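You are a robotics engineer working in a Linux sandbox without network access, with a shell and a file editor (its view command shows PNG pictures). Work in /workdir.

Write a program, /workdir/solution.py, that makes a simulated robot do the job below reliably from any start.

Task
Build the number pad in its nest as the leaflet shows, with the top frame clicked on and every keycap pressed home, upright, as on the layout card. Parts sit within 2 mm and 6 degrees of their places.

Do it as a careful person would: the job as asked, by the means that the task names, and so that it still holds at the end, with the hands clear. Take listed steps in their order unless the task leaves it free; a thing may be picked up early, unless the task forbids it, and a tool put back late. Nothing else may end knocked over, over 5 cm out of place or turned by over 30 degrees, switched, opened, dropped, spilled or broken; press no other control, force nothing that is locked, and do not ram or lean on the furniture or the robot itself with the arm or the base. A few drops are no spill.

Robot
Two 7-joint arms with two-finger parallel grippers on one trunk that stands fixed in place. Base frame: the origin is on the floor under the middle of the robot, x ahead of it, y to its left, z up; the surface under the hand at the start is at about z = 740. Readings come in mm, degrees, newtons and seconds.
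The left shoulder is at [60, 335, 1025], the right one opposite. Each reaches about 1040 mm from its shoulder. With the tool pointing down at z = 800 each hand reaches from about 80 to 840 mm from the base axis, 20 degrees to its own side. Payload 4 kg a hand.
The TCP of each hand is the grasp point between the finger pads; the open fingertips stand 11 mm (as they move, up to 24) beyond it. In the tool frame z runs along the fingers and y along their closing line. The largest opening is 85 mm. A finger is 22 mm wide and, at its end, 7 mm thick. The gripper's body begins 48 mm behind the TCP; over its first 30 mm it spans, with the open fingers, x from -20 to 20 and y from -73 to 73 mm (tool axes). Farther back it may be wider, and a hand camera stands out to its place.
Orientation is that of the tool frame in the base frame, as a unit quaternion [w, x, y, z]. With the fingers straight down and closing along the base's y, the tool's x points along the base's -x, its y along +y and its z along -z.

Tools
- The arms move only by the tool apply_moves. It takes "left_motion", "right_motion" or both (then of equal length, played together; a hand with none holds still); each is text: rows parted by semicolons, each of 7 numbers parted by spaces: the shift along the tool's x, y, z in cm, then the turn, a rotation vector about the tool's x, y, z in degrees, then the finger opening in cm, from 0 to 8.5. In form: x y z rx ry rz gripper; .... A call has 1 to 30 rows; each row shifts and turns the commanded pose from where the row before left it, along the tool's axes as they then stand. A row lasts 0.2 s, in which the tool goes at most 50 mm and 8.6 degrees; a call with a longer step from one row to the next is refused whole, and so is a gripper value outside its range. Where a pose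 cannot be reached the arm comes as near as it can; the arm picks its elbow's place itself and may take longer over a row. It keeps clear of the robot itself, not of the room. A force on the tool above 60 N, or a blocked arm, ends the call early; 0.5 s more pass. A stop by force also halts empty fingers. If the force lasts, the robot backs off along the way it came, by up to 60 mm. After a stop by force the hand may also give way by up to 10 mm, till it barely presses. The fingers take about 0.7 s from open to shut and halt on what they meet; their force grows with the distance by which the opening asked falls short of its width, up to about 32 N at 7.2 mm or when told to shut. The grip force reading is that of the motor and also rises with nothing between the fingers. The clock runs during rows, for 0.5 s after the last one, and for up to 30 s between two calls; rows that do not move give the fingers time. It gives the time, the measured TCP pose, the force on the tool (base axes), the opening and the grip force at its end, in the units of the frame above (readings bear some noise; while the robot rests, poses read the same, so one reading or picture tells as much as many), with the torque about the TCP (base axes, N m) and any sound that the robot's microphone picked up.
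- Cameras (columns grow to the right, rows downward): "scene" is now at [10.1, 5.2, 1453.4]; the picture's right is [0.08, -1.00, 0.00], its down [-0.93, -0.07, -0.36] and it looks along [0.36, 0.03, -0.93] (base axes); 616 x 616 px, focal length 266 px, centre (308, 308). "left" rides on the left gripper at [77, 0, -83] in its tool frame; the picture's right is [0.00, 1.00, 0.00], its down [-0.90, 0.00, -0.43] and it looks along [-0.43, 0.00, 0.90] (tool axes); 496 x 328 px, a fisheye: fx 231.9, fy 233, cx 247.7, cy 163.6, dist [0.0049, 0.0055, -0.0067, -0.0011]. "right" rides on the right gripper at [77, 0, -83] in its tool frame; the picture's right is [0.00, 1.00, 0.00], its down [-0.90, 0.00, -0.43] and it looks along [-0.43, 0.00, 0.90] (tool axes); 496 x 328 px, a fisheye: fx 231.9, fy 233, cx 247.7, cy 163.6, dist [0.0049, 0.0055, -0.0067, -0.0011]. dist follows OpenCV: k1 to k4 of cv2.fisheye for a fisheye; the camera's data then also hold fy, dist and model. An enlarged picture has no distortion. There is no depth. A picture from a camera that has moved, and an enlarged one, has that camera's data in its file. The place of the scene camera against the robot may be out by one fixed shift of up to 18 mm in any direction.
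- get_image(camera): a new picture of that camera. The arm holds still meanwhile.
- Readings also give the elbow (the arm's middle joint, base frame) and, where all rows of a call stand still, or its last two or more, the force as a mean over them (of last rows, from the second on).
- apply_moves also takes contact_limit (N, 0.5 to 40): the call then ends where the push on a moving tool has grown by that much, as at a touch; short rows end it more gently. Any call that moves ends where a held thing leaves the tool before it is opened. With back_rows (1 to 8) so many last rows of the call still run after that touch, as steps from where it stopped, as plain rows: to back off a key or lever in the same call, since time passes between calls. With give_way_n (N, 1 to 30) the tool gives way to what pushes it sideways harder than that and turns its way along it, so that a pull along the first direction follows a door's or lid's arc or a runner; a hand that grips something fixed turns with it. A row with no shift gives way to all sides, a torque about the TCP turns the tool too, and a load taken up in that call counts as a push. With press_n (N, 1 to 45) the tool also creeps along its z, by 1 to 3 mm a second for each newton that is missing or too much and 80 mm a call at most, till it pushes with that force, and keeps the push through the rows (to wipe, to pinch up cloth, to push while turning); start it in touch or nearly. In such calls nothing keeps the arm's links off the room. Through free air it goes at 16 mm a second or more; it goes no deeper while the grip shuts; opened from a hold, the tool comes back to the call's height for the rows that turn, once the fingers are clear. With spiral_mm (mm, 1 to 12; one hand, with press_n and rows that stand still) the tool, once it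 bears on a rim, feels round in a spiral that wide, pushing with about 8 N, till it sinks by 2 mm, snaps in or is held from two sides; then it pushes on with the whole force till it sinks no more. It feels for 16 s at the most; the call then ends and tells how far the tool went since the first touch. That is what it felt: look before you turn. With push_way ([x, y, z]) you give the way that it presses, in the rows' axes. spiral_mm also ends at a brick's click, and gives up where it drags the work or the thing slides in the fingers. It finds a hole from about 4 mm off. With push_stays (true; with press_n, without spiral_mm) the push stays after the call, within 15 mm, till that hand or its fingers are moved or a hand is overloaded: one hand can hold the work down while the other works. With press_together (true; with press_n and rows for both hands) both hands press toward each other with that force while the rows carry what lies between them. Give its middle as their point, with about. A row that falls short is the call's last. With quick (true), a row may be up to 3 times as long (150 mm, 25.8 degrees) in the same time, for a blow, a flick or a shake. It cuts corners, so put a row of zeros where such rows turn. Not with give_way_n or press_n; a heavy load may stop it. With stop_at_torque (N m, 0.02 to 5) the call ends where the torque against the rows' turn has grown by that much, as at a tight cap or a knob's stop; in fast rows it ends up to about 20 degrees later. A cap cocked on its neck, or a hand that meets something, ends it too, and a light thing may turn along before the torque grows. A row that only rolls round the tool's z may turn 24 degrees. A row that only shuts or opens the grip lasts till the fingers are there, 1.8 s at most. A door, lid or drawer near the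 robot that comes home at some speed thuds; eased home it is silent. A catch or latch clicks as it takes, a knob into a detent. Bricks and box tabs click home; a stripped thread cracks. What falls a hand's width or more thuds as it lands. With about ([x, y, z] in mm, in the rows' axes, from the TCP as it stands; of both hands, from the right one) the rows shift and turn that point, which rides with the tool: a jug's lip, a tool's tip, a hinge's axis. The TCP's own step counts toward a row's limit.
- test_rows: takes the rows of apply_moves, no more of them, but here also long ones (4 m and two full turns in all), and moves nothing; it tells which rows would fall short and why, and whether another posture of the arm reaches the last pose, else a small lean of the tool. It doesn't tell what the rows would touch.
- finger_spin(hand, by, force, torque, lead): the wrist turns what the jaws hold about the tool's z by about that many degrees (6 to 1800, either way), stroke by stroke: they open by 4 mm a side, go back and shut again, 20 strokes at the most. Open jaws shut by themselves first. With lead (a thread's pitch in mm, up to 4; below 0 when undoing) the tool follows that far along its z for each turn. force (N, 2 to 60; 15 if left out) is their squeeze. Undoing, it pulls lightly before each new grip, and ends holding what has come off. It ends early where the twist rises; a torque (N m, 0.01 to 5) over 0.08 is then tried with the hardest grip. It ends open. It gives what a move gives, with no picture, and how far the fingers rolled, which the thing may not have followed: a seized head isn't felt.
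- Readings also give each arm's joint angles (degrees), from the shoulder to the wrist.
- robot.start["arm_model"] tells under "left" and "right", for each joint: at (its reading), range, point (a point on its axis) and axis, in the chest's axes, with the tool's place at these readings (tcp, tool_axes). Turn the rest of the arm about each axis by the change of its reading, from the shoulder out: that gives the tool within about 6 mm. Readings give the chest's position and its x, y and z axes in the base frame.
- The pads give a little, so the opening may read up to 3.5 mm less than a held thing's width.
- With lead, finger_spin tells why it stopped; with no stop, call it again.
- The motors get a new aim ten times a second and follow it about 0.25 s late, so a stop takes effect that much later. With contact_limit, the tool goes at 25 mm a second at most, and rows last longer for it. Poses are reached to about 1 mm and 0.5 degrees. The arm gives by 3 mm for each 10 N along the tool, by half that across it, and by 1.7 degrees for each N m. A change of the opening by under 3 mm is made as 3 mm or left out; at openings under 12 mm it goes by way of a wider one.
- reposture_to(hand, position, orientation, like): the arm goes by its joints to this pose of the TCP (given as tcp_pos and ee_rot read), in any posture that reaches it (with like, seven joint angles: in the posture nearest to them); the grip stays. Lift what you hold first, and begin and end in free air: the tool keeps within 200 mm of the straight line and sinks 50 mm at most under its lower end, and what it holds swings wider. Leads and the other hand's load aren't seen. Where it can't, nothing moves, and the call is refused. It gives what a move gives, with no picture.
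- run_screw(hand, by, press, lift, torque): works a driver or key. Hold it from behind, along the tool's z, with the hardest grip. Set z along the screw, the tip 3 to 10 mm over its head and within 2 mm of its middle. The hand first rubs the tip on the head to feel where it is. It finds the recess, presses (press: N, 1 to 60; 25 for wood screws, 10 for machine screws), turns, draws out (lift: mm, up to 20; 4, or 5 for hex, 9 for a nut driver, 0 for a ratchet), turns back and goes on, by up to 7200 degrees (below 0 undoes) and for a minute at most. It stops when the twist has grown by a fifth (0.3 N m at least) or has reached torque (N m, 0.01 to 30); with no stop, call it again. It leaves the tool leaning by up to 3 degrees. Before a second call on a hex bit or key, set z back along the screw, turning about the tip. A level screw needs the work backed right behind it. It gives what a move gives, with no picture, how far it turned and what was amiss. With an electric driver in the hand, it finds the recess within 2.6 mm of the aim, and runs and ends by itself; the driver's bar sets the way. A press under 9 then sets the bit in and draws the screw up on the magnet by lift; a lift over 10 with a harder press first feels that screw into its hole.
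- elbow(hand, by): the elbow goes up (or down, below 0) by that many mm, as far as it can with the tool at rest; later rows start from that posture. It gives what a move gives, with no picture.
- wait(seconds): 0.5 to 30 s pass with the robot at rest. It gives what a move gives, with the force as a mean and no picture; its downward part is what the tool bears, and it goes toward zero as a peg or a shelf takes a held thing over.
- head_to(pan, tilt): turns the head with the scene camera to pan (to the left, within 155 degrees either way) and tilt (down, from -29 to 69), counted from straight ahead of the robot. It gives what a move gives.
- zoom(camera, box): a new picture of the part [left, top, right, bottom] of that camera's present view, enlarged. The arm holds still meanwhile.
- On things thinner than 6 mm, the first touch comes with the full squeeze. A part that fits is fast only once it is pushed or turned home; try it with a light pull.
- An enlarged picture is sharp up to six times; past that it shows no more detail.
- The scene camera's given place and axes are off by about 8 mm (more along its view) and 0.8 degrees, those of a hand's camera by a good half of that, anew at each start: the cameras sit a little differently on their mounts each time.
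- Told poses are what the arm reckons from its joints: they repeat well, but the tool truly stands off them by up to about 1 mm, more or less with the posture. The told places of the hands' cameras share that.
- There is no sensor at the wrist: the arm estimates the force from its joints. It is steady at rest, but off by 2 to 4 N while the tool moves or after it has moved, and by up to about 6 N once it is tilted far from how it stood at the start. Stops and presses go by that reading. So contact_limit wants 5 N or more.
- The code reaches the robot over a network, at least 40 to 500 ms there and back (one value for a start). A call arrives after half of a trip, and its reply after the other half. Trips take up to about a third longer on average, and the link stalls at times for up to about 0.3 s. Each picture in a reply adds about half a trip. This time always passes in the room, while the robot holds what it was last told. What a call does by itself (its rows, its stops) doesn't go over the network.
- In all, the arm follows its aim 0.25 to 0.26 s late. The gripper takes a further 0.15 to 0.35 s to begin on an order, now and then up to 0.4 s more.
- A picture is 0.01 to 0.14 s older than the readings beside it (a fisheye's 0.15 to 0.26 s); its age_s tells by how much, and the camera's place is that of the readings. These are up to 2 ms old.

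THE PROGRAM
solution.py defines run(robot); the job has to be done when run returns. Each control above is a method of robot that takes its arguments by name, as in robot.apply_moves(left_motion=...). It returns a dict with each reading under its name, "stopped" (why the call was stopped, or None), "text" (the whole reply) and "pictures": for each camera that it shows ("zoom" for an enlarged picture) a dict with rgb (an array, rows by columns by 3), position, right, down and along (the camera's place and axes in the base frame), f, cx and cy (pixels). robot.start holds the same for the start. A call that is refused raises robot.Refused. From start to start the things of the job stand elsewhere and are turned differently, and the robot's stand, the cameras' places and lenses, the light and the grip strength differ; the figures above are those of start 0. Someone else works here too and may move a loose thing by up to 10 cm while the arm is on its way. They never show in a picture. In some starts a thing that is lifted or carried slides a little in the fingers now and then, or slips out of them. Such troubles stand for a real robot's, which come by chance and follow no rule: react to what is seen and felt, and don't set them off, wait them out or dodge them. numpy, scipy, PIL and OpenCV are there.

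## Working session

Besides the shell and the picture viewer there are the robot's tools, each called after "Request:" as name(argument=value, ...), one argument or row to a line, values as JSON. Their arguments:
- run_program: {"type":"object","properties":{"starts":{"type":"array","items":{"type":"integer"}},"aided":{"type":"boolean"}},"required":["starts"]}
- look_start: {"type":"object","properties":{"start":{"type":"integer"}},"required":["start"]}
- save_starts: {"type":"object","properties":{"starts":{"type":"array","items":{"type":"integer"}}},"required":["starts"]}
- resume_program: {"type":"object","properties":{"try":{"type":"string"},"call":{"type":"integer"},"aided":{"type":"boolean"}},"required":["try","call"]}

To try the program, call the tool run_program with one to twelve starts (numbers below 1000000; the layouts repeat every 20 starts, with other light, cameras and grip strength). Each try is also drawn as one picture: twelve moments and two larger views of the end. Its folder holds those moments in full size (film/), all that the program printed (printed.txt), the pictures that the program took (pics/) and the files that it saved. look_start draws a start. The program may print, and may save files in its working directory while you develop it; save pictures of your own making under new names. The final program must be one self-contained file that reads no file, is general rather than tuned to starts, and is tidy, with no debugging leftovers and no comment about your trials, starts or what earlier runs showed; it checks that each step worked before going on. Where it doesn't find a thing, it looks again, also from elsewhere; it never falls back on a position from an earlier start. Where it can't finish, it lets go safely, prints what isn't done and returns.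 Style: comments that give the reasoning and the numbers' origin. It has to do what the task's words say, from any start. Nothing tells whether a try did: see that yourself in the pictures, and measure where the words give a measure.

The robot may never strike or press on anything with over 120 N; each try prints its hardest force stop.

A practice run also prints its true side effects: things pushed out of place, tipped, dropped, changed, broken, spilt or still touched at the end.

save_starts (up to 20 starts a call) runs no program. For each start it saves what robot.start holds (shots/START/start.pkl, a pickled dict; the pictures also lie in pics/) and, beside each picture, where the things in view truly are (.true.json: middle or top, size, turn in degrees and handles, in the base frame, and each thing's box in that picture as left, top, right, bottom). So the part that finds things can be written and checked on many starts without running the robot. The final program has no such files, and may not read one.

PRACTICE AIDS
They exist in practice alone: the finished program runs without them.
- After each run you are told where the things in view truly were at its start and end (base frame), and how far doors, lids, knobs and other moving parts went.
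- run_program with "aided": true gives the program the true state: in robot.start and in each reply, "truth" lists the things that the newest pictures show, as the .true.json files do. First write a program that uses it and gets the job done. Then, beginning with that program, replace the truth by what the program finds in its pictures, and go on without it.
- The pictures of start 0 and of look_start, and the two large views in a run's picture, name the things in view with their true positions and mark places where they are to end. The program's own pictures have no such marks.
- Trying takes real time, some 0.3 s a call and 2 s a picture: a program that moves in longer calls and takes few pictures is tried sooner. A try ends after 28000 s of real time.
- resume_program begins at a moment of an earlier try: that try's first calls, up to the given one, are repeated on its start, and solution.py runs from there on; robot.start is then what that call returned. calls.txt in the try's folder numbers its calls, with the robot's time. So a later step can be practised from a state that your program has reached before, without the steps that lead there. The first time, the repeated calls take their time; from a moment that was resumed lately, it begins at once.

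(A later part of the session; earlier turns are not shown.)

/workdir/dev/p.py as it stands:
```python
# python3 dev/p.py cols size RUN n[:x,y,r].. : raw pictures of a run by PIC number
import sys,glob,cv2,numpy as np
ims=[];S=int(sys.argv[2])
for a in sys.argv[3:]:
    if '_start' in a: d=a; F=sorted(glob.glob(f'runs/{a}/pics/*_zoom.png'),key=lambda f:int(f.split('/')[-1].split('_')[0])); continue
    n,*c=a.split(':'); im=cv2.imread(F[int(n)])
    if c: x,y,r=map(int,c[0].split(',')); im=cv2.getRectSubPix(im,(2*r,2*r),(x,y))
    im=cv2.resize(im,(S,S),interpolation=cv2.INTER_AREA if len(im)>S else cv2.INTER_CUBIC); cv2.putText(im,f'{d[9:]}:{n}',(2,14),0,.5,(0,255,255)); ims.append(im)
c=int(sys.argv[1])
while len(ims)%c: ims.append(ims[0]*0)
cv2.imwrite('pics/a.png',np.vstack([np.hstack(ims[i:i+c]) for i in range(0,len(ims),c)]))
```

Request:
run_program(
  starts=[60,41,43,47,51,50],
)

```text
start 60: the program ran to its end; ended at 596 s after 367 calls; force stops 0; side effects: none; picture: runs/028_start60/film.png
truly, at the start (base frame, mm): green membrane middle [378.0, 255.0, 757.0], turned -73.0 degrees; blue dome sheet middle [404.0, 170.0, 759.0], turned -73.0 degrees; top frame middle [353.0, 339.0, 761.0], turned -73.0 degrees; seven keycap middle [306.0, -148.0, 749.0], turned -71.0 degrees; eight keycap middle [347.0, -62.0, 749.0], turned 72.0 degrees; nine keycap middle [508.0, 66.0, 749.0], turned 140.0 degrees; four keycap middle [277.0, -225.0, 749.0], turned -160.0 degrees; five keycap middle [299.0, -2.0, 749.0], turned 108.0 degrees; six keycap middle [508.0, -312.0, 749.0], turned 91.0 degrees; one keycap middle [553.0, -93.0, 749.0], turned 171.0 degrees; two keycap middle [540.0, -145.0, 749.0], turned 114.0 degrees; three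 keycap middle [500.0, -171.0, 749.0], turned 121.0 degrees; zero keycap middle [497.0, 111.0, 749.0], turned -83.0 degrees; delete keycap middle [326.0, -352.0, 749.0], turned -156.0 degrees; enter keycap middle [285.0, -352.0, 749.0], turned -146.0 degrees; key layout card middle [704.0, -240.0, 873.0], turned -70.0 degrees
truly, at the end (base frame, mm): green membrane middle [411.0, 26.0, 755.0], turned -90.0 degrees; blue dome sheet middle [410.0, 26.0, 758.0], turned -90.0 degrees; top frame middle [410.0, 26.0, 766.0], turned -90.0 degrees; seven keycap middle [431.0, 45.0, 772.0], turned -90.0 degrees; eight keycap middle [431.0, 26.0, 772.0], turned -90.0 degrees; nine keycap middle [431.0, 7.0, 772.0], turned -89.0 degrees; four keycap middle [412.0, 45.0, 772.0], turned -91.0 degrees; five keycap middle [412.0, 26.0, 772.0], turned -90.0 degrees; six keycap middle [412.0, 7.0, 772.0], turned -90.0 degrees; one keycap middle [393.0, 45.0, 772.0], turned -91.0 degrees; two keycap middle [393.0, 26.0, 772.0], turned -90.0 degrees; three keycap middle [393.0, 7.0, 772.0], turned -91.0 degrees; zero keycap middle [374.0, 45.0, 772.0], turned -90.0 degrees; delete keycap middle [374.0, 26.0, 772.0], turned -89.0 degrees; enter keycap middle [374.0, 7.0, 772.0], turned -90.0 degrees; blue dome box middle [375.0, -570.0, 748.0], turned -90.0 degrees
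key 3: it is not in the fingers
The number pad is built.

start 41: the program ran to its end; ended at 500 s after 370 calls; force stops 0; side effects: none; picture: runs/028_start41/film.png
truly, at the start (base frame, mm): green membrane middle [425.0, 309.0, 757.0], turned -66.0 degrees; blue dome sheet middle [461.0, 229.0, 759.0], turned -66.0 degrees; top frame middle [389.0, 389.0, 761.0], turned -66.0 degrees; seven keycap middle [310.0, 73.0, 749.0], turned -122.0 degrees; eight keycap middle [497.0, -45.0, 749.0], turned -29.0 degrees; nine keycap middle [288.0, 226.0, 749.0], turned 60.0 degrees; four keycap middle [448.0, -294.0, 749.0], turned -67.0 degrees; five keycap middle [522.0, 5.0, 749.0], turned 54.0 degrees; six keycap middle [272.0, 132.0, 749.0], turned 106.0 degrees; one keycap middle [360.0, -23.0, 749.0], turned -118.0 degrees; two keycap middle [539.0, 93.0, 749.0], turned 151.0 degrees; three keycap middle [285.0, -70.0, 749.0], turned 16.0 degrees; zero keycap middle [536.0, 44.0, 749.0], turned 71.0 degrees; delete keycap middle [319.0, -301.0, 749.0], turned -62.0 degrees; enter keycap middle [504.0, -199.0, 749.0], turned -56.0 degrees; key layout card middle [664.0, -204.0, 873.0], turned -107.0 degrees
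truly, at the end (base frame, mm): green membrane middle [411.0, 76.0, 755.0], turned -90.0 degrees; blue dome sheet middle [410.0, 76.0, 758.0], turned -90.0 degrees; top frame middle [410.0, 76.0, 766.0], turned -90.0 degrees; seven keycap middle [431.0, 95.0, 772.0], turned -91.0 degrees; eight keycap middle [431.0, 76.0, 772.0], turned -90.0 degrees; nine keycap middle [431.0, 57.0, 772.0], turned -90.0 degrees; four keycap middle [412.0, 95.0, 772.0], turned -90.0 degrees; five keycap middle [412.0, 76.0, 772.0], turned -90.0 degrees; six keycap middle [412.0, 57.0, 772.0], turned -89.0 degrees; one keycap middle [393.0, 95.0, 772.0], turned -90.0 degrees; two keycap middle [393.0, 76.0, 772.0], turned -91.0 degrees; three keycap middle [393.0, 57.0, 772.0], turned -90.0 degrees; zero keycap middle [374.0, 95.0, 772.0], turned -90.0 degrees; delete keycap middle [374.0, 76.0, 772.0], turned -89.0 degrees; enter keycap middle [374.0, 57.0, 772.0], turned -91.0 degrees; blue dome box middle [375.0, -520.0, 748.0], turned -90.0 degrees
key 5: it is not in the fingers
The number pad is built.

start 43: the program ran to its end; ended at 523 s after 294 calls; force stops 0; side effects: none; picture: runs/028_start43/film.png
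truly, at the start (base frame, mm): green membrane middle [576.0, 240.0, 757.0], turned -81.0 degrees; blue dome sheet middle [590.0, 153.0, 759.0], turned -81.0 degrees; top frame middle [563.0, 327.0, 761.0], turned -81.0 degrees; seven keycap middle [623.0, -132.0, 749.0], turned 145.0 degrees; eight keycap middle [342.0, -336.0, 749.0], turned 143.0 degrees; nine keycap middle [478.0, 94.0, 749.0], turned -180.0 degrees; four keycap middle [574.0, -125.0, 749.0], turned 12.0 degrees; five keycap middle [480.0, -376.0, 749.0], turned -135.0 degrees; six keycap middle [433.0, 100.0, 749.0], turned 34.0 degrees; one keycap middle [347.0, -279.0, 749.0], turned 93.0 degrees; two keycap middle [370.0, 37.0, 749.0], turned -118.0 degrees; three keycap middle [620.0, -184.0, 749.0], turned 134.0 degrees; zero keycap middle [618.0, 44.0, 749.0], turned 65.0 degrees; delete keycap middle [395.0, -23.0, 749.0], turned 1.0 degrees; enter keycap middle [621.0, -7.0, 749.0], turned -150.0 degrees; parts rest middle [576.0, 240.0, 748.0], turned -81.0 degrees
truly, at the end (base frame, mm): green membrane middle [548.0, 126.0, 759.0], turned -82.0 degrees; blue dome sheet middle [590.0, 153.0, 759.0], turned -81.0 degrees; top frame middle [563.0, 327.0, 761.0], turned -81.0 degrees; seven keycap middle [623.0, -132.0, 749.0], turned 145.0 degrees; eight keycap middle [342.0, -336.0, 749.0], turned 143.0 degrees; nine keycap middle [478.0, 94.0, 749.0], turned -180.0 degrees; four keycap middle [574.0, -125.0, 749.0], turned 12.0 degrees; five keycap middle [480.0, -376.0, 749.0], turned -135.0 degrees; six keycap middle [433.0, 100.0, 749.0], turned 34.0 degrees; one keycap middle [347.0, -279.0, 749.0], turned 93.0 degrees; two keycap middle [370.0, 37.0, 749.0], turned -118.0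 degrees; three keycap middle [620.0, -184.0, 749.0], turned 134.0 degrees; zero keycap middle [618.0, 44.0, 749.0], turned 65.0 degrees; delete keycap middle [395.0, -23.0, 749.0], turned 1.0 degrees; enter keycap middle [621.0, -7.0, 749.0], turned -150.0 degrees; blue plug middle [359.0, 577.0, 746.0], turned -180.0 degrees
the green membrane: it is not in the fingers
the green membrane: not where it was
the green membrane: not where it was
the green membrane: not where it was
the green membrane: not where it was
the green membrane: not where it was
the green membrane: not where it was
the green membrane: not where it was
Stopped: gave up on the green membrane
Not done: green membrane, blue dome sheet, top frame, 7, 8, 9, 4, 5, 6, 1, 2, 3, 0, DEL, ENT

start 47: the program ran to its end; ended at 540 s after 328 calls; force stops 0; side effects: none; picture: runs/028_start47/film.png
truly, at the start (base frame, mm): green membrane middle [431.0, 246.0, 757.0], turned -95.0 degrees; blue dome sheet middle [424.0, 159.0, 759.0], turned -95.0 degrees; top frame middle [439.0, 334.0, 761.0], turned -95.0 degrees; seven keycap middle [610.0, 59.0, 749.0], turned 14.0 degrees; eight keycap middle [364.0, -114.0, 749.0], turned 16.0 degrees; nine keycap middle [643.0, -149.0, 749.0], turned -127.0 degrees; four keycap middle [376.0, 9.0, 749.0], turned 65.0 degrees; five keycap middle [377.0, -224.0, 749.0], turned -146.0 degrees; six keycap middle [575.0, -121.0, 749.0], turned -95.0 degrees; one keycap middle [419.0, -234.0, 749.0], turned -54.0 degrees; two keycap middle [564.0, 148.0, 749.0], turned -30.0 degrees; three keycap middle [615.0, -97.0, 749.0], turned 138.0 degrees; zero keycap middle [403.0, -55.0, 749.0], turned 51.0 degrees; delete keycap middle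 [441.0, -124.0, 749.0], turned 127.0 degrees; enter keycap middle [632.0, 20.0, 749.0], turned -123.0 degrees; keycap carrier middle [510.0, -240.0, 745.0], turned -90.0 degrees
truly, at the end (base frame, mm): green membrane middle [511.0, -25.0, 755.0], turned -90.0 degrees; blue dome sheet middle [510.0, -25.0, 758.0], turned -90.0 degrees; top frame middle [510.0, -25.0, 766.0], turned -90.0 degrees; seven keycap middle [531.0, -6.0, 772.0], turned -90.0 degrees; eight keycap middle [531.0, -25.0, 772.0], turned -90.0 degrees; nine keycap middle [531.0, -44.0, 772.0], turned -90.0 degrees; four keycap middle [512.0, -6.0, 772.0], turned -90.0 degrees; five keycap middle [512.0, -25.0, 772.0], turned -90.0 degrees; six keycap middle [512.0, -44.0, 772.0], turned -90.0 degrees; one keycap middle [493.0, -6.0, 772.0], turned -91.0 degrees; two keycap middle [493.0, -25.0, 772.0], turned -90.0 degrees; three keycap middle [493.0, -44.0, 772.0], turned -91.0 degrees; zero keycap middle [474.0, -6.0, 772.0], turned -90.0 degrees; delete keycap middle [474.0, -25.0, 772.0], turned -90.0 degrees; enter keycap middle [474.0, -44.0, 772.0], turned -89.0 degrees; blue plug middle [359.0, 576.0, 746.0], turned 180.0 degrees
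The number pad is built.

start 51: the program ran to its end; ended at 507 s after 368 calls; force stops 0; side effects: none; picture: runs/028_start51/film.png
truly, at the start (base frame, mm): green membrane middle [514.0, 320.0, 757.0], turned -90.0 degrees; blue dome sheet middle [514.0, 232.0, 759.0], turned -90.0 degrees; top frame middle [514.0, 408.0, 761.0], turned -90.0 degrees; seven keycap middle [563.0, -8.0, 749.0], turned -70.0 degrees; eight keycap middle [426.0, 202.0, 749.0], turned -15.0 degrees; nine keycap middle [457.0, -316.0, 749.0], turned 138.0 degrees; four keycap middle [608.0, -279.0, 749.0], turned -44.0 degrees; five keycap middle [400.0, -294.0, 749.0], turned 54.0 degrees; six keycap middle [326.0, -42.0, 749.0], turned 64.0 degrees; one keycap middle [520.0, -27.0, 749.0], turned 68.0 degrees; two keycap middle [631.0, -169.0, 749.0], turned -4.0 degrees; three keycap middle [378.0, 44.0, 749.0], turned -101.0 degrees; zero keycap middle [388.0, -60.0, 749.0], turned 56.0 degrees; delete keycap middle [601.0, -79.0, 749.0], turned -96.0 degrees; enter keycap middle [634.0, -121.0, 749.0], turned 128.0 degrees; bottom case middle [510.0, 75.0, 758.0], turned -90.0 degrees
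truly, at the end (base frame, mm): green membrane middle [511.0, 75.0, 755.0], turned -90.0 degrees; blue dome sheet middle [510.0, 75.0, 758.0], turned -90.0 degrees; top frame middle [510.0, 75.0, 766.0], turned -90.0 degrees; seven keycap middle [531.0, 94.0, 772.0], turned -89.0 degrees; eight keycap middle [531.0, 75.0, 772.0], turned -90.0 degrees; nine keycap middle [531.0, 56.0, 772.0], turned -90.0 degrees; four keycap middle [512.0, 94.0, 772.0], turned -90.0 degrees; five keycap middle [512.0, 75.0, 772.0], turned -90.0 degrees; six keycap middle [512.0, 56.0, 772.0], turned -90.0 degrees; one keycap middle [493.0, 94.0, 772.0], turned -89.0 degrees; two keycap middle [493.0, 75.0, 772.0], turned -89.0 degrees; three keycap middle [493.0, 56.0, 772.0], turned -89.0 degrees; zero keycap middle [474.0, 94.0, 772.0], turned -90.0 degrees; delete keycap middle [474.0, 75.0, 772.0], turned -90.0 degrees; enter keycap middle [474.0, 56.0, 772.0], turned -90.0 degrees; yellow connector box middle [390.0, -520.0, 748.0], turned -87.0 degrees
the green membrane: it is not in the fingers
key 7: it is not in the fingers
The number pad is built.

start 50: the program ran to its end; ended at 591 s after 425 calls; force stops 0; side effects: none; picture: runs/028_start50/film.png
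truly, at the start (base frame, mm): green membrane middle [358.0, 264.0, 757.0], turned -67.0 degrees; blue dome sheet middle [392.0, 183.0, 759.0], turned -67.0 degrees; top frame middle [324.0, 345.0, 761.0], turned -67.0 degrees; seven keycap middle [558.0, -216.0, 749.0], turned -69.0 degrees; eight keycap middle [364.0, -204.0, 749.0], turned -94.0 degrees; nine keycap middle [331.0, -88.0, 749.0], turned -148.0 degrees; four keycap middle [645.0, -101.0, 749.0], turned -119.0 degrees; five keycap middle [535.0, -65.0, 749.0], turned -147.0 degrees; six keycap middle [470.0, -77.0, 749.0], turned 159.0 degrees; one keycap middle [305.0, -35.0, 749.0], turned -105.0 degrees; two keycap middle [333.0, -237.0, 749.0], turned -40.0 degrees; three keycap middle [521.0, -322.0, 749.0], turned -26.0 degrees; zero keycap middle [585.0, 13.0, 749.0], turned 172.0 degrees; delete keycap middle [517.0, 155.0, 749.0], turned -54.0 degrees; enter keycap middle [446.0, -326.0, 749.0], turned 98.0 degrees; key layout card middle [700.0, -245.0, 873.0], turned -102.0 degrees
truly, at the end (base frame, mm): green membrane middle [461.0, 26.0, 755.0], turned -90.0 degrees; blue dome sheet middle [460.0, 26.0, 758.0], turned -90.0 degrees; top frame middle [460.0, 25.0, 766.0], turned -90.0 degrees; seven keycap middle [481.0, 44.0, 772.0], turned -89.0 degrees; eight keycap middle [481.0, 25.0, 772.0], turned -90.0 degrees; nine keycap middle [481.0, 6.0, 772.0], turned -90.0 degrees; four keycap middle [462.0, 44.0, 772.0], turned -90.0 degrees; five keycap middle [462.0, 25.0, 772.0], turned -90.0 degrees; six keycap middle [462.0, 6.0, 772.0], turned -90.0 degrees; one keycap middle [443.0, 44.0, 772.0], turned -89.0 degrees; two keycap middle [443.0, 25.0, 772.0], turned -90.0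 degrees; three keycap middle [443.0, 6.0, 772.0], turned -91.0 degrees; zero keycap middle [424.0, 44.0, 772.0], turned -90.0 degrees; delete keycap middle [424.0, 25.0, 772.0], turned -90.0 degrees; enter keycap middle [424.0, 6.0, 772.0], turned -89.0 degrees; blue dome box middle [425.0, -570.0, 748.0], turned -90.0 degrees
the top frame: it is not in the fingers
key DEL: it is not in the fingers
The number pad is built.
```

```bash
cd /workdir; dev/lay.sh 028_start43 | head -60; grep -n "PIC" runs/028_start43/log.txt | sed -n 14,40p
```

```text
   #14s 0.93 [572, 239, 756, 0, -1, 9]
   #15l 0.93 [575, 240, 757, 0, 0, 9]
58.9 l lower<pick_layer [575.0, 240.5, 772.2] 9 69.4/0N F -1 0 0 
60.5 l set_grip<pick_la [575.1, 240.3, 772.3] 9 56.8/7N F -1 1 1 
64.5 PRINT the green membrane: it is not in the fingers
   #16l 0.27 [502, -25, 772, 0, 2, 1]
67.7 PRINT the green membrane: not where it was
   #17s 0.44 [539, 125, 756, 2, -1, 10]
   #18s 0.43 [539, 125, 756, 2, 0, 10]
   #19s 0.30 [490, 117, 754, 6, 2, -170]
   #20s 0.30 [490, 117, 753, 7, -1, -170]
   #21s 0.15 [596, -208, 756, 3, 3, -87]
   #22s 0.49 [525, 140, 754, -20, -19, 96]
   #23s 0.52 [526, 140, 754, -18, -20, 97]
   #24l 0.48 [553, 109, 757, 17, -17, -81]
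   #25r 0.68 [531, 140, 753, -16, -19, 96]
   #26l 0.21 [489, 126, 754, -3, 8, -179]
   #27r 0.17 [487, -40, 755, -1, 1, -91]
   #28r 0.16 [595, -222, 755, 0, 4, -89]
   #29l 0.43 [546, 144, 758, -16, -19, 97]
116.5 PRINT the green membrane: not where it was
   #30s 0.43 [539, 125, 756, 2, 0, 10]
   #31s 0.44 [539, 125, 756, 2, 0, 10]
   #32s 0.29 [490, 117, 753, 6, 0, -170]
   #33s 0.32 [490, 117, 753, 7, 2, -170]
   #34s 0.15 [596, -208, 756, 3, 2, -87]
   #35s 0.49 [525, 140, 754, -20, -19, 96]
   #36s 0.56 [525, 140, 754, -18, -20, 97]
   #37l 0.45 [546, 144, 759, -16, -19, 97]
130.1 PRINT the green membrane: not where it was
   #38s 0.42 [539, 125, 756, 2, 0, 10]
   #39s 0.43 [539, 125, 756, 2, 0, 10]
   #40s 0.32 [490, 117, 753, 6, 4, -170]
   #41s 0.31 [490, 117, 753, 7, 2, -170]
   #42s 0.16 [596, -208, 756, 3, 2, -87]
   #43s 0.49 [525, 140, 754, -20, -19, 96]
   #44s 0.55 [525, 140, 754, -17, -21, 97]
   #45l 0.54 [576, 107, 756, 13, -22, -84]
   #46r 0.69 [530, 139, 754, -17, -19, 96]
   #47r 0.19 [465, -10, 755, 21, 24, 84]
   #48r 0.16 [595, -222, 755, 0, 3, -89]
   #49l 0.43 [546, 144, 759, -16, -19, 97]
168.3 PRINT the green membrane: not where it was
   #50s 0.43 [539, 125, 756, 2, 0, 10]
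   #51s 0.42 [539, 125, 756, 2, 0, 10]
   #52s 0.30 [489, 116, 754, 6, -3, -170]
   #53s 0.31 [490, 117, 753, 7, 3, -170]
   #54s 0.16 [596, -208, 756, 3, 2, -87]
   #55s 0.49 [525, 140, 754, -20, -19, 96]
   #56s 0.54 [526, 140, 754, -17, -20, 97]
   #57l 0.55 [576, 108, 756, 13, -22, -84]
   #58r 0.73 [530, 139, 754, -17, -18, 96]
   #59r 0.20 [470, -10, 758, -1, 0, 89]
   #60r 0.17 [595, -221, 755, -1, 3, -90]
   #61l 0.43 [546, 144, 759, -16, -19, 97]
209.1 PRINT the green membrane: not where it was
   #62s 0.42 [539, 125, 756, 2, 0, 10]
   #63s 0.43 [539, 125, 756, 2, 0, 10]
   #64s 0.30 [489, 116, 754, 6, -2, -170]
   #65s 0.32 [490, 117, 753, 7, 2, -170]
43:  48.0 PIC 13 scene overview<scene_views<survey
46:  48.0 PIC 14 scene overview<scene_views<find_layer
49:  56.3 PIC 15 left view_layer<lay<_run_code
61:  67.7 PIC 16 left view_layer<lay<_run_code
89:  73.1 PIC 17 scene overview<scene_views<find_layer
92:  73.1 PIC 18 scene overview<scene_views<find_layer
96:  73.1 PIC 19 scene overview<scene_views<find_layer
99:  73.1 PIC 20 scene overview<scene_views<find_layer
103:  73.1 PIC 21 scene overview<scene_views<find_layer
109:  73.1 PIC 22 scene overview<scene_views<find_layer
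115:  73.1 PIC 23 scene overview<scene_views<find_layer
123:  82.4 PIC 24 left hand_views<find_layer<lay
132:  90.2 PIC 25 right hand_views<find_layer<lay
142:  97.8 PIC 26 left hand_views<find_layer<lay
148: 105.5 PIC 27 right hand_views<find_layer<lay
158: 109.9 PIC 28 right hand_views<find_layer<lay
172: 116.5 PIC 29 left view_layer<lay<_run_code
200: 120.8 PIC 30 scene overview<scene_views<find_layer
203: 120.8 PIC 31 scene overview<scene_views<find_layer
207: 120.8 PIC 32 scene overview<scene_views<find_layer
210: 120.8 PIC 33 scene overview<scene_views<find_layer
214: 120.8 PIC 34 scene overview<scene_views<find_layer
220: 120.8 PIC 35 scene overview<scene_views<find_layer
226: 120.8 PIC 36 scene overview<scene_views<find_layer
234: 130.1 PIC 37 left view_layer<lay<_run_code
262: 134.5 PIC 38 scene overview<scene_views<find_layer
265: 134.5 PIC 39 scene overview<scene_views<find_layer
```

View /workdir/runs/028_start43/film.png

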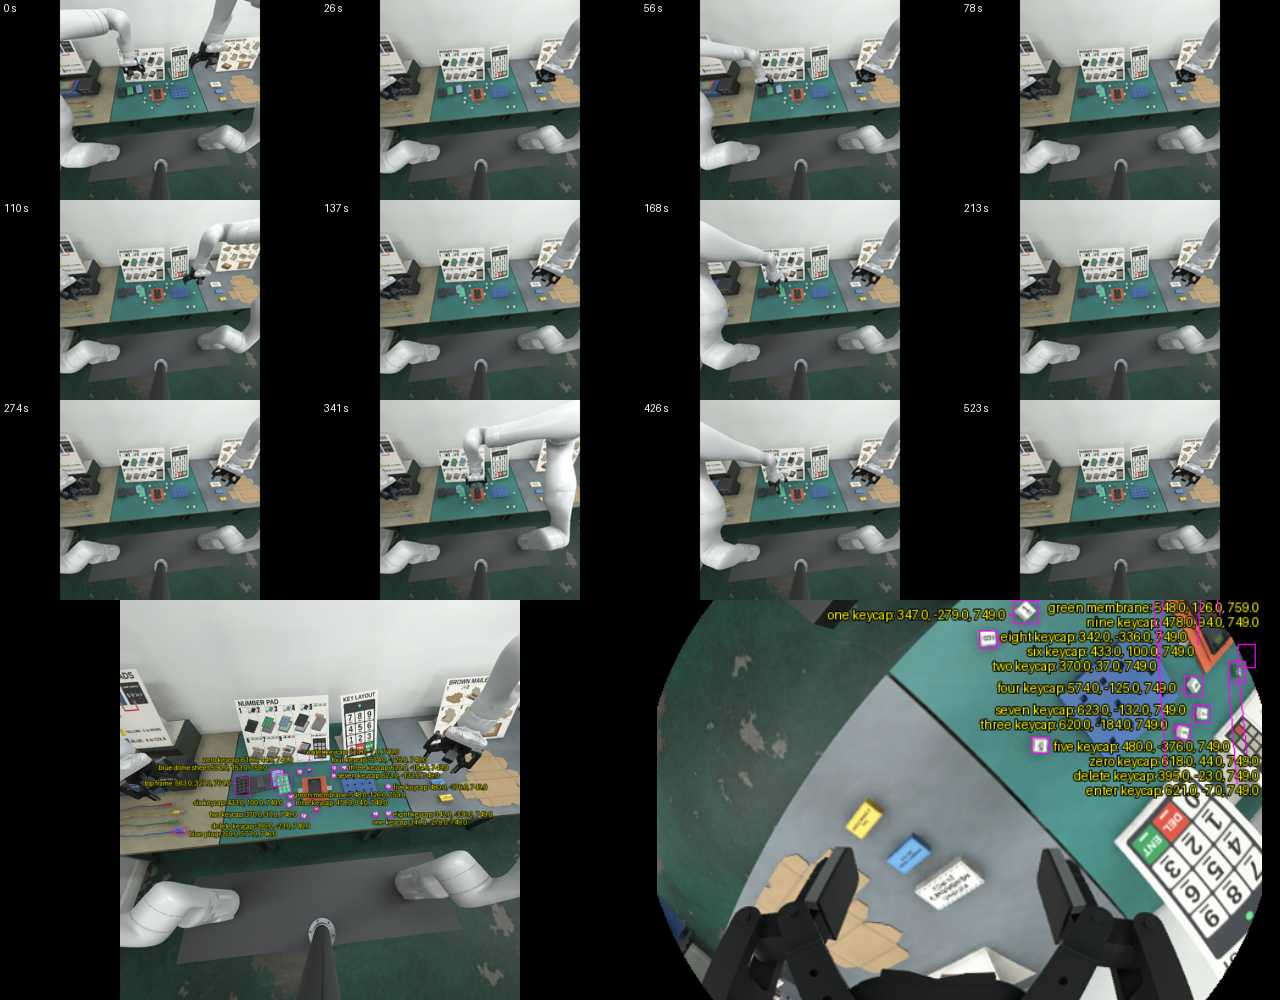

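```bash
cd /workdir && python3 dev/p.py 2 600 028_start43 17 24 25 29; sed -n 49,62p runs/028_start43/log.txt | cut -c1-220
```

```text
  56.3 PIC 15 left view_layer<lay<_run_code
  56.3 FIT fit_layer 0.93 [575.2  240.28 756.9   -0.26  -0.07   9.25] d [-0.01 -0.18  0.7  -0.25 -0.09  0.07]
  57.2   l go<travel<pick_layer [575.4 239.9 787.1] yaw 9 err [ 0.2  -0.38  0.2 ] open 69.4/0N F [-2.  1.  1.] q [ -8  50 -30  88  30  50 137]  
  58.9   l lower<pick_layer<lay [575.  240.5 772.2] yaw 9 err [-0.2   0.22 -0.7 ] open 69.4/0N F [-1.  0.  0.] q [ -7  51 -30  89  31  48 137]  
  60.5   l set_grip<pick_layer<lay [575.1 240.3 772.3] yaw 9  open 56.8/7N F [-1.  1.  1.] q [ -7  51 -30  89  31  48 137]  
  61.6   l go<place_layer<lay [574.6 240.2 792.9] yaw 9 err [-0.55 -0.13  0.3 ] open 56.8/7N F [-2.  0. -0.] q [ -8  50 -31  88  30  50 137]  
  64.5   l move<go<place_layer [508.8 -24.8 792.4] yaw 0 err [-0.12 -0.17 -0.2 ] open 54.4/0N F [-2.  2. -1.] q [ 23  55 -30  76  30  57 121]  
  64.5   l go<place_layer<lay [508.8 -24.8 792.4] yaw 0 err [-0.12 -0.17 -0.2 ] open 54.4/0N F [-2.  2. -1.] q [ 23  55 -30  76  30  57 121]  
  64.5 PRINT the green membrane: it is not in the fingers
  65.7   l set_grip<place_layer<lay [508.8 -24.8 792.5] yaw 0  open 66.3/0N F [-2.  2. -1.] q [ 23  55 -30  76  30  57 121]  
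  66.5   l rise<place_layer<lay [508.6 -24.3 824.8] yaw 0 err [-0.29  0.37 -0.4 ] open 66.3/0N F [-3.  2. -1.] q [ 22  52 -32  75  28  61 122]  
  67.7   l go<travel<lay [508.9 -24.4 825. ] yaw 0 err [-0.1  0.2 -0.2] open 69.4/0N F [-3.  2. -0.] q [ 22  52 -32  75  28  61 122]  
  67.7 PIC 16 left view_layer<lay<_run_code
  67.7 FIT fit_layer 0.18 [505.38 -28.45 755.99   1.87  -1.74   0.96] d [-0.62 -0.85 -0.21  1.88 -1.73  0.46]
```

View /workdir/pics/a.png

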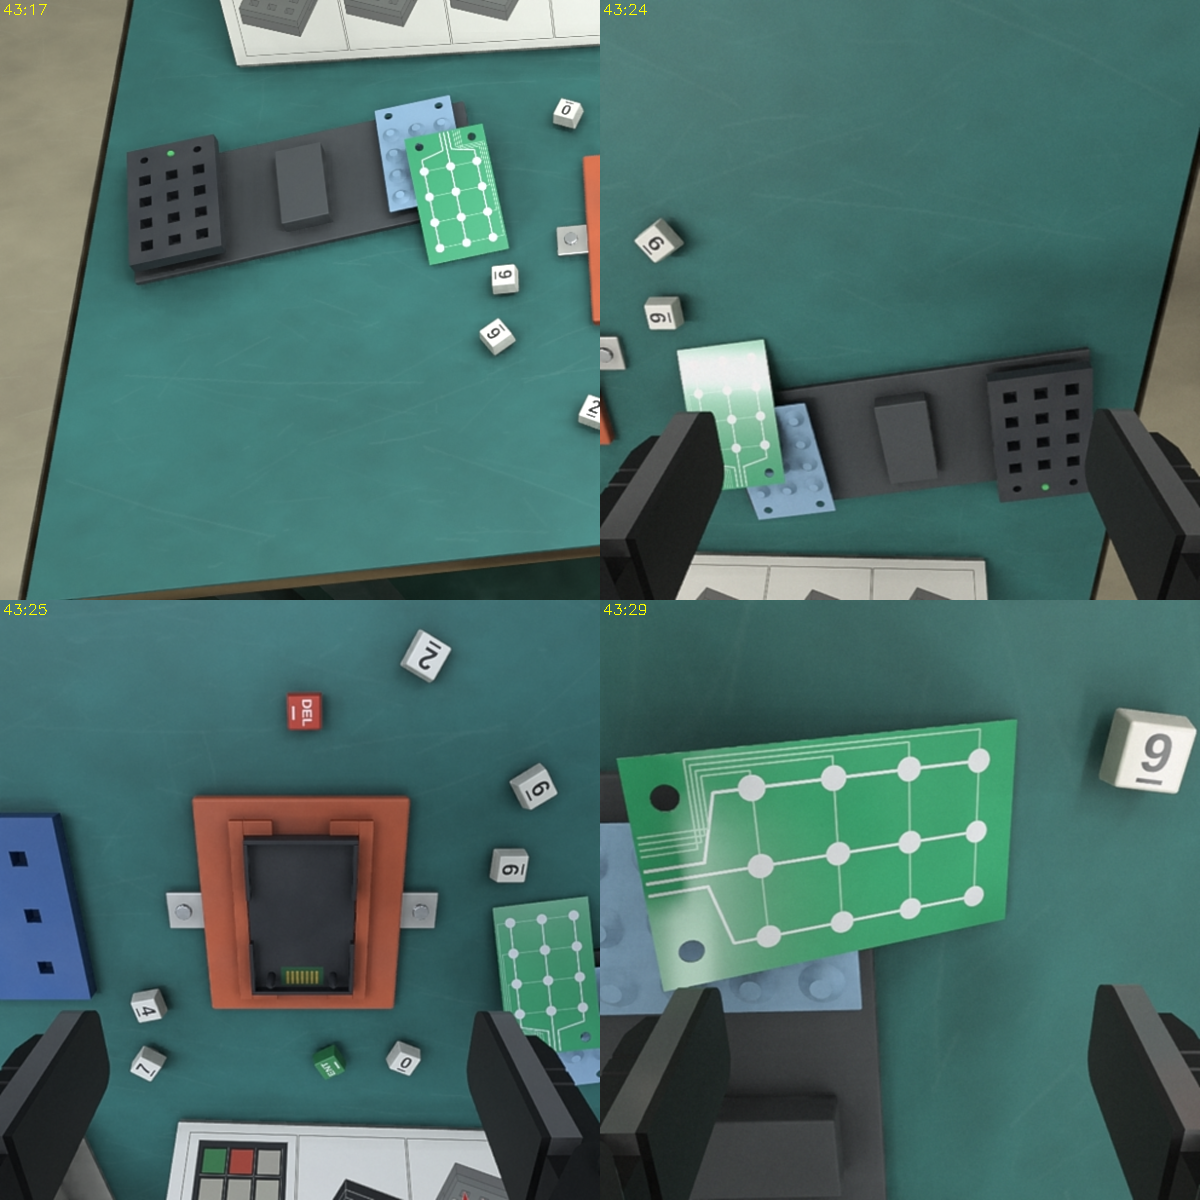

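```bash
cd /workdir && cat dev/slips2.py | head -40; python3 dev/slips2.py 014 016 018 028 2>&1 | tail -40; dev/lay.sh 028_start51 | head -16; echo; dev/lay.sh 028_start50 | grep -B6 -A10 "not in the" | head -30; cat dev/e9.py
```

```text
import glob,re,sys
for d in sorted(glob.glob('runs/*_start*')):
    if d[5:8] not in sys.argv[1:]: continue
    prev=None; t0=None
    for l in open(d+'/log.txt'):
        m=re.match(r'\s*([\d.]+)\s+([lr]) (\S+) \[([^]]*)\].*open ([\d.]+)/(\d+)N',l)
        if not m: continue
        t,who,pos,op,f=float(m[1]),m[3],m[4],float(m[5]),int(m[6])
        if 'set_grip<pick_cap' in who: t0=t
        if prev and prev[3]>=2 and f==0 and 'set_grip' not in who and op<25 and t0:
            print(d[5:],'%.0f'%t,'since grip %.1f..%.1f'%(prev[0]-t0,t-t0),who,prev[2].split(),pos.split())
        prev=(t,who,pos,f)
016_start48 150 since grip 0.0..1.5 rise<pick_cap<fit_key ['382.1', '11.6', '777.9'] ['381.9', '11.3', '827.']
016_start48 196 since grip 1.5..5.6 move<travel<set_down ['381.5', '11.3', '826.'] ['381.2', '29.4', '826.4']
016_start48 236 since grip 0.0..2.1 move<rise<pick_cap ['381.3', '10.2', '776.'] ['381.8', '10.5', '826.1']
016_start48 489 since grip 1.5..4.7 move<travel<insert ['359.1', '-154.', '826.7'] ['493.9', '-5.7', '826.2']
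016_start56 582 since grip 0.0..2.6 move<rise<pick_cap ['514.', '26.1', '776.2'] ['514.2', '25.7', '825.7']
018_start42 271 since grip 1.6..5.2 move<travel<insert ['311.6', '-262.', '826.6'] ['461.1', '-92.9', '825.8']
018_start57 196 since grip 0.0..2.4 move<rise<pick_cap ['622.3', '-2.', '778.2'] ['622.7', '-1.7', '826.7']
018_start57 503 since grip 1.8..7.7 move<travel<insert ['397.6', '-85.1', '825.9'] ['531.1', '55.9', '826.6']
   #15s 0.91 [514, 319, 757, 0, -1, 0]
   #16l 0.92 [514, 320, 757, 0, 0, 0]
55.4 l lower<pick_layer [513.6, 319.7, 772.7] -0 69.2/0N F -1 4 2 
56.9 l set_grip<pick_la [514.7, 319.9, 772.8] -0 56.8/8N F -2 4 1 
   #17l 0.90 [511, 75, 778, -1, 0, 0]
63.3 l lower<place_laye [511.5, 74.5, 776.2] -0 56.8/8N F -1 1 0 
   #18l 0.88 [511, 75, 758, -6, 0, 1]
69.1 l lower<pick_layer [510.4, 75.2, 774.9] -0 69.2/0N F -1 2 -1 
70.6 l set_grip<pick_la [510.4, 74.9, 775.6] -0 55.3/0N F -1 1 1 
71.8 l set_grip<pick_la [510.4, 75.0, 775.4] -0 69.2/0N F -1 1 -1 
73.3 l set_grip<pick_la [510.5, 75.0, 775.7] -0 54.4/1N F -2 2 2 
74.5 l set_grip<pick_la [510.6, 75.1, 774.6] -0 69.5/0N F 0 2 0 
76.1 l set_grip<pick_la [510.8, 74.7, 775.5] -0 54.4/1N F 0 2 3 
77.4 l set_grip<pick_la [510.4, 75.3, 774.7] -0 69.5/0N F -1 3 -0 
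79.0 l set_grip<pick_la [511.1, 74.7, 776.4] -0 51.7/0N F 0 3 2 
81.1 PRINT the green membrane: it is not in the fingers

85.0 l lower<place_laye [459.8, 25.3, 774.7] 0 56.7/5N F -1 0 1 
   #22l 0.89 [460, 25, 754, 0, 0, 0]
   #23s 1.00 [322, 343, 753, -1, 0, 23]
   #24l 1.00 [322, 344, 757, 0, 0, 23]
96.8 l lower<pick_layer [321.7, 344.3, 777.1] 23 75.2/0N F -1 0 1 
99.1 l set_grip<pick_la [322.3, 344.5, 777.6] 23 62.8/27N F -1 1 -1 
104.1 PRINT the top frame: it is not in the fingers
   #25l 0.87 [443, 30, 764, -7, 0, 179]
115.4 l lower<pick_layer [441.2, 29.9, 783.9] 179 75.2/0N F -1 2 2 
117.8 l set_grip<pick_la [441.6, 29.8, 784.3] 179 63.2/27N F -1 2 2 
   #26l 0.84 [459, 25, 777, 0, -4, 0]
127.0 l lower<place_laye [460.4, 25.4, 783.1] 0 62.8/27N F -1 2 -0 
   #27l 0.95 [444, 25, 761, 0, 0, -180]
137.9 l lower<pick_layer [443.9, 25.5, 780.0] 180 74.8/0N F 0 1 2 
140.0 l set_grip<pick_la [444.3, 25.0, 780.9] 180 63.2/27N F -2 2 3 
   #28l 0.87 [459, 25, 778, 0, 0, 0]
149.6 l lower<place_laye [458.6, 24.8, 782.6] 0 63.2/27N F -2 2 1 TOUCH
--
482.7 r press<press_key< [443.4, 5.6, 815.8] 180 0.0/23N F 0 -0 -1 
489.1 r lower<pick_cap<f [584.9, 13.5, 777.5] 172 30.0/0N F -0 0 1 
499.4 r lower<insert<fit [423.8, 43.9, 804.5] -90 16.0/5N F -1 -2 6 
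507.1 r press<press_key< [425.2, 45.3, 803.9] -90 0.0/18N F 0 -3 16 heard: snap
507.9 r press<press_key< [423.8, 43.9, 815.5] -90 0.0/23N F 1 -0 -1 
517.9 l lower<pick_cap<f [516.7, 155.1, 777.0] 36 30.0/0N F -3 0 0 
523.2 PRINT key DEL: it is not in the fingers
534.4 l lower<pick_cap<f [586.1, 130.9, 776.3] 37 30.0/0N F -2 0 2 
543.2 l lower<insert<fit [423.2, 25.4, 804.3] 0 16.4/5N F -1 1 4 
551.4 l press<press_key< [423.3, 23.6, 803.6] 0 0.0/18N F -4 1 15 heard: snap
552.2 l press<press_key< [423.0, 25.8, 816.7] -0 0.0/23N F -2 1 -1 
561.4 r lower<pick_cap<f [445.8, -327.0, 777.5] -82 30.0/0N F 0 0 1 
# chaos test: drop layers on their way to the nest
import random
_state['limit']=1100
def _chaos():
    pl=Job.place_layer; dropped=Counter()
    def w(self,arm,layer,held):
        rnd=random.Random(int(abs(arm.tool[0,3]*1000)))
        if not dropped[layer.name]:
            dropped[layer.name]+=1
            hover=raised(arm.nest,PINS+10)@np.linalg.inv(held)
            arm.go(raised(arm.aim,max(0,hover[2,3]-arm.aim[2,3])),row_mm=15)
            path=arm.route(arm.joints,arm.aim,hover)[0]
            k=rnd.randrange(0,len(path)-1) if layer is not TOP_FRAME else rnd.randrange(1,len(path)-1)
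            steps=[step_of(np.linalg.inv(A)@B) for A,B in zip([arm.aim]+path,path)]
            rows=[' '.join('%.4f'%v for v in(*s[:3]/10,*s[3:],(arm.grip if i<k else layer.width+9)/10)) for i,s in enumerate(steps)]
            L('CHAOS',layer.name,'row',k,len(rows),apply(np.linalg.inv(arm.nest),path[k][:3,3]))
            arm.readings=self.robot.apply_moves(**{arm.side+'_motion':';'.join(rows[:30])})
            arm.aim=arm.tool; arm.move(still=2)
        return pl(self,arm,layer,held)
    Job.place_layer=w
    def fk(self,name): raise Mishap('end of test')
    Job.fit_key=fk
    at=Job.attempt
    def w3(self,what,step,tries):
        if what.startswith('key'): raise Mishap('end of test')
        return at(self,what,step,min(tries,13))
    Job.attempt=w3
_chaos()
```

```bash
cd /workdir && dev/lay.sh 028_start51 0 150 | sed -n 16,50p; echo; dev/lay.sh 028_start50 0 200 | tail -22;  grep -h "PIC" runs/028_start51/log.txt | sed -n 17,26p; python3 dev/p.py 3 450 028_start51 17 18 19 20 21 22
```

```text
81.1 PRINT the green membrane: it is not in the fingers
   #19l 0.88 [511, 75, 755, 0, 0, 0]
   #20s 1.00 [517, 232, 754, 0, -1, 0]
   #21l 1.00 [515, 232, 756, 0, 0, 0]
92.4 l lower<pick_layer [515.5, 231.6, 772.5] 0 69.5/0N F 1 1 0 
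94.4 l set_grip<pick_la [515.5, 231.6, 772.5] 0 56.8/10N F 1 1 0 
   #22l 1.00 [510, 74, 779, 0, 0, 0]
100.4 l lower<place_laye [510.7, 75.4, 775.3] -0 56.8/10N F -2 2 2 
   #23l 0.90 [511, 75, 754, 0, 0, 0]
   #24s 1.00 [515, 407, 756, 0, -1, 0]
   #25l 1.00 [514, 408, 757, 0, 0, 0]
112.0 l lower<pick_layer [513.1, 408.3, 776.8] 0 75.1/0N F -1 4 2 
114.2 l set_grip<pick_la [514.3, 408.4, 777.2] -0 63.2/38N F -0 2 2 
   #26l 0.93 [510, 75, 777, 0, 0, 0]
120.4 l lower<place_laye [511.0, 75.7, 782.0] -0 63.2/38N F 0 3 2 
   #27l 1.00 [511, 75, 763, 0, 0, 0]
128.8 l press<lay<_run_c [510.4, 74.0, 793.8] -0 0.0/29N F -9 9 33 heard: snap
129.5 l press<lay<_run_c [510.0, 75.9, 796.3] -0 0.0/31N F -1 3 -2 
141.9 r lower<pick_cap<f [562.1, -7.3, 777.3] -70 29.9/0N F -3 -0 -1 
147.1 PRINT key 7: it is not in the fingers

   #24l 1.00 [322, 344, 757, 0, 0, 23]
96.8 l lower<pick_layer [321.7, 344.3, 777.1] 23 75.2/0N F -1 0 1 
99.1 l set_grip<pick_la [322.3, 344.5, 777.6] 23 62.8/27N F -1 1 -1 
104.1 PRINT the top frame: it is not in the fingers
   #25l 0.87 [443, 30, 764, -7, 0, 179]
115.4 l lower<pick_layer [441.2, 29.9, 783.9] 179 75.2/0N F -1 2 2 
117.8 l set_grip<pick_la [441.6, 29.8, 784.3] 179 63.2/27N F -1 2 2 
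   #26l 0.84 [459, 25, 777, 0, -4, 0]
127.0 l lower<place_laye [460.4, 25.4, 783.1] 0 62.8/27N F -1 2 -0 
   #27l 0.95 [444, 25, 761, 0, 0, -180]
137.9 l lower<pick_layer [443.9, 25.5, 780.0] 180 74.8/0N F 0 1 2 
140.0 l set_grip<pick_la [444.3, 25.0, 780.9] 180 63.2/27N F -2 2 3 
   #28l 0.87 [459, 25, 778, 0, 0, 0]
149.6 l lower<place_laye [458.6, 24.8, 782.6] 0 63.2/27N F -2 2 1 TOUCH
   #29l 0.99 [459, 24, 762, 0, 0, 0]
157.8 l press<lay<_run_c [459.6, 24.8, 793.3] 0 0.0/18N F -8 9 33 heard: snap
158.6 l press<lay<_run_c [458.8, 25.2, 796.3] -0 0.0/23N F -2 1 -1 
168.5 r lower<pick_cap<f [558.1, -216.1, 777.9] -69 30.0/0N F 0 0 1 
177.6 r lower<insert<fit [481.3, 43.2, 803.8] -90 16.0/5N F 2 -1 1 
185.9 r press<press_key< [481.4, 45.0, 804.3] -90 0.0/18N F -3 -2 16 heard: snap
186.7 r press<press_key< [481.4, 43.4, 815.4] -90 0.0/23N F 0 -1 1 
196.8 r lower<pick_cap<f [364.6, -203.4, 775.8] -4 30.0/0N F 2 -0 1 
  52.9 PIC 16 left view_layer<lay<_run_code
  60.2 PIC 17 left place_layer<lay<_run_code
  66.6 PIC 18 left view_layer<lay<_run_code
  84.2 PIC 19 left view_layer<lay<_run_code
  86.9 PIC 20 scene overview<scene_views<find_layer
  89.9 PIC 21 left view_layer<lay<_run_code
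  97.3 PIC 22 left place_layer<lay<_run_code
 103.6 PIC 23 left view_layer<lay<_run_code
 106.5 PIC 24 scene overview<scene_views<find_layer
 109.5 PIC 25 left view_layer<lay<_run_code
```

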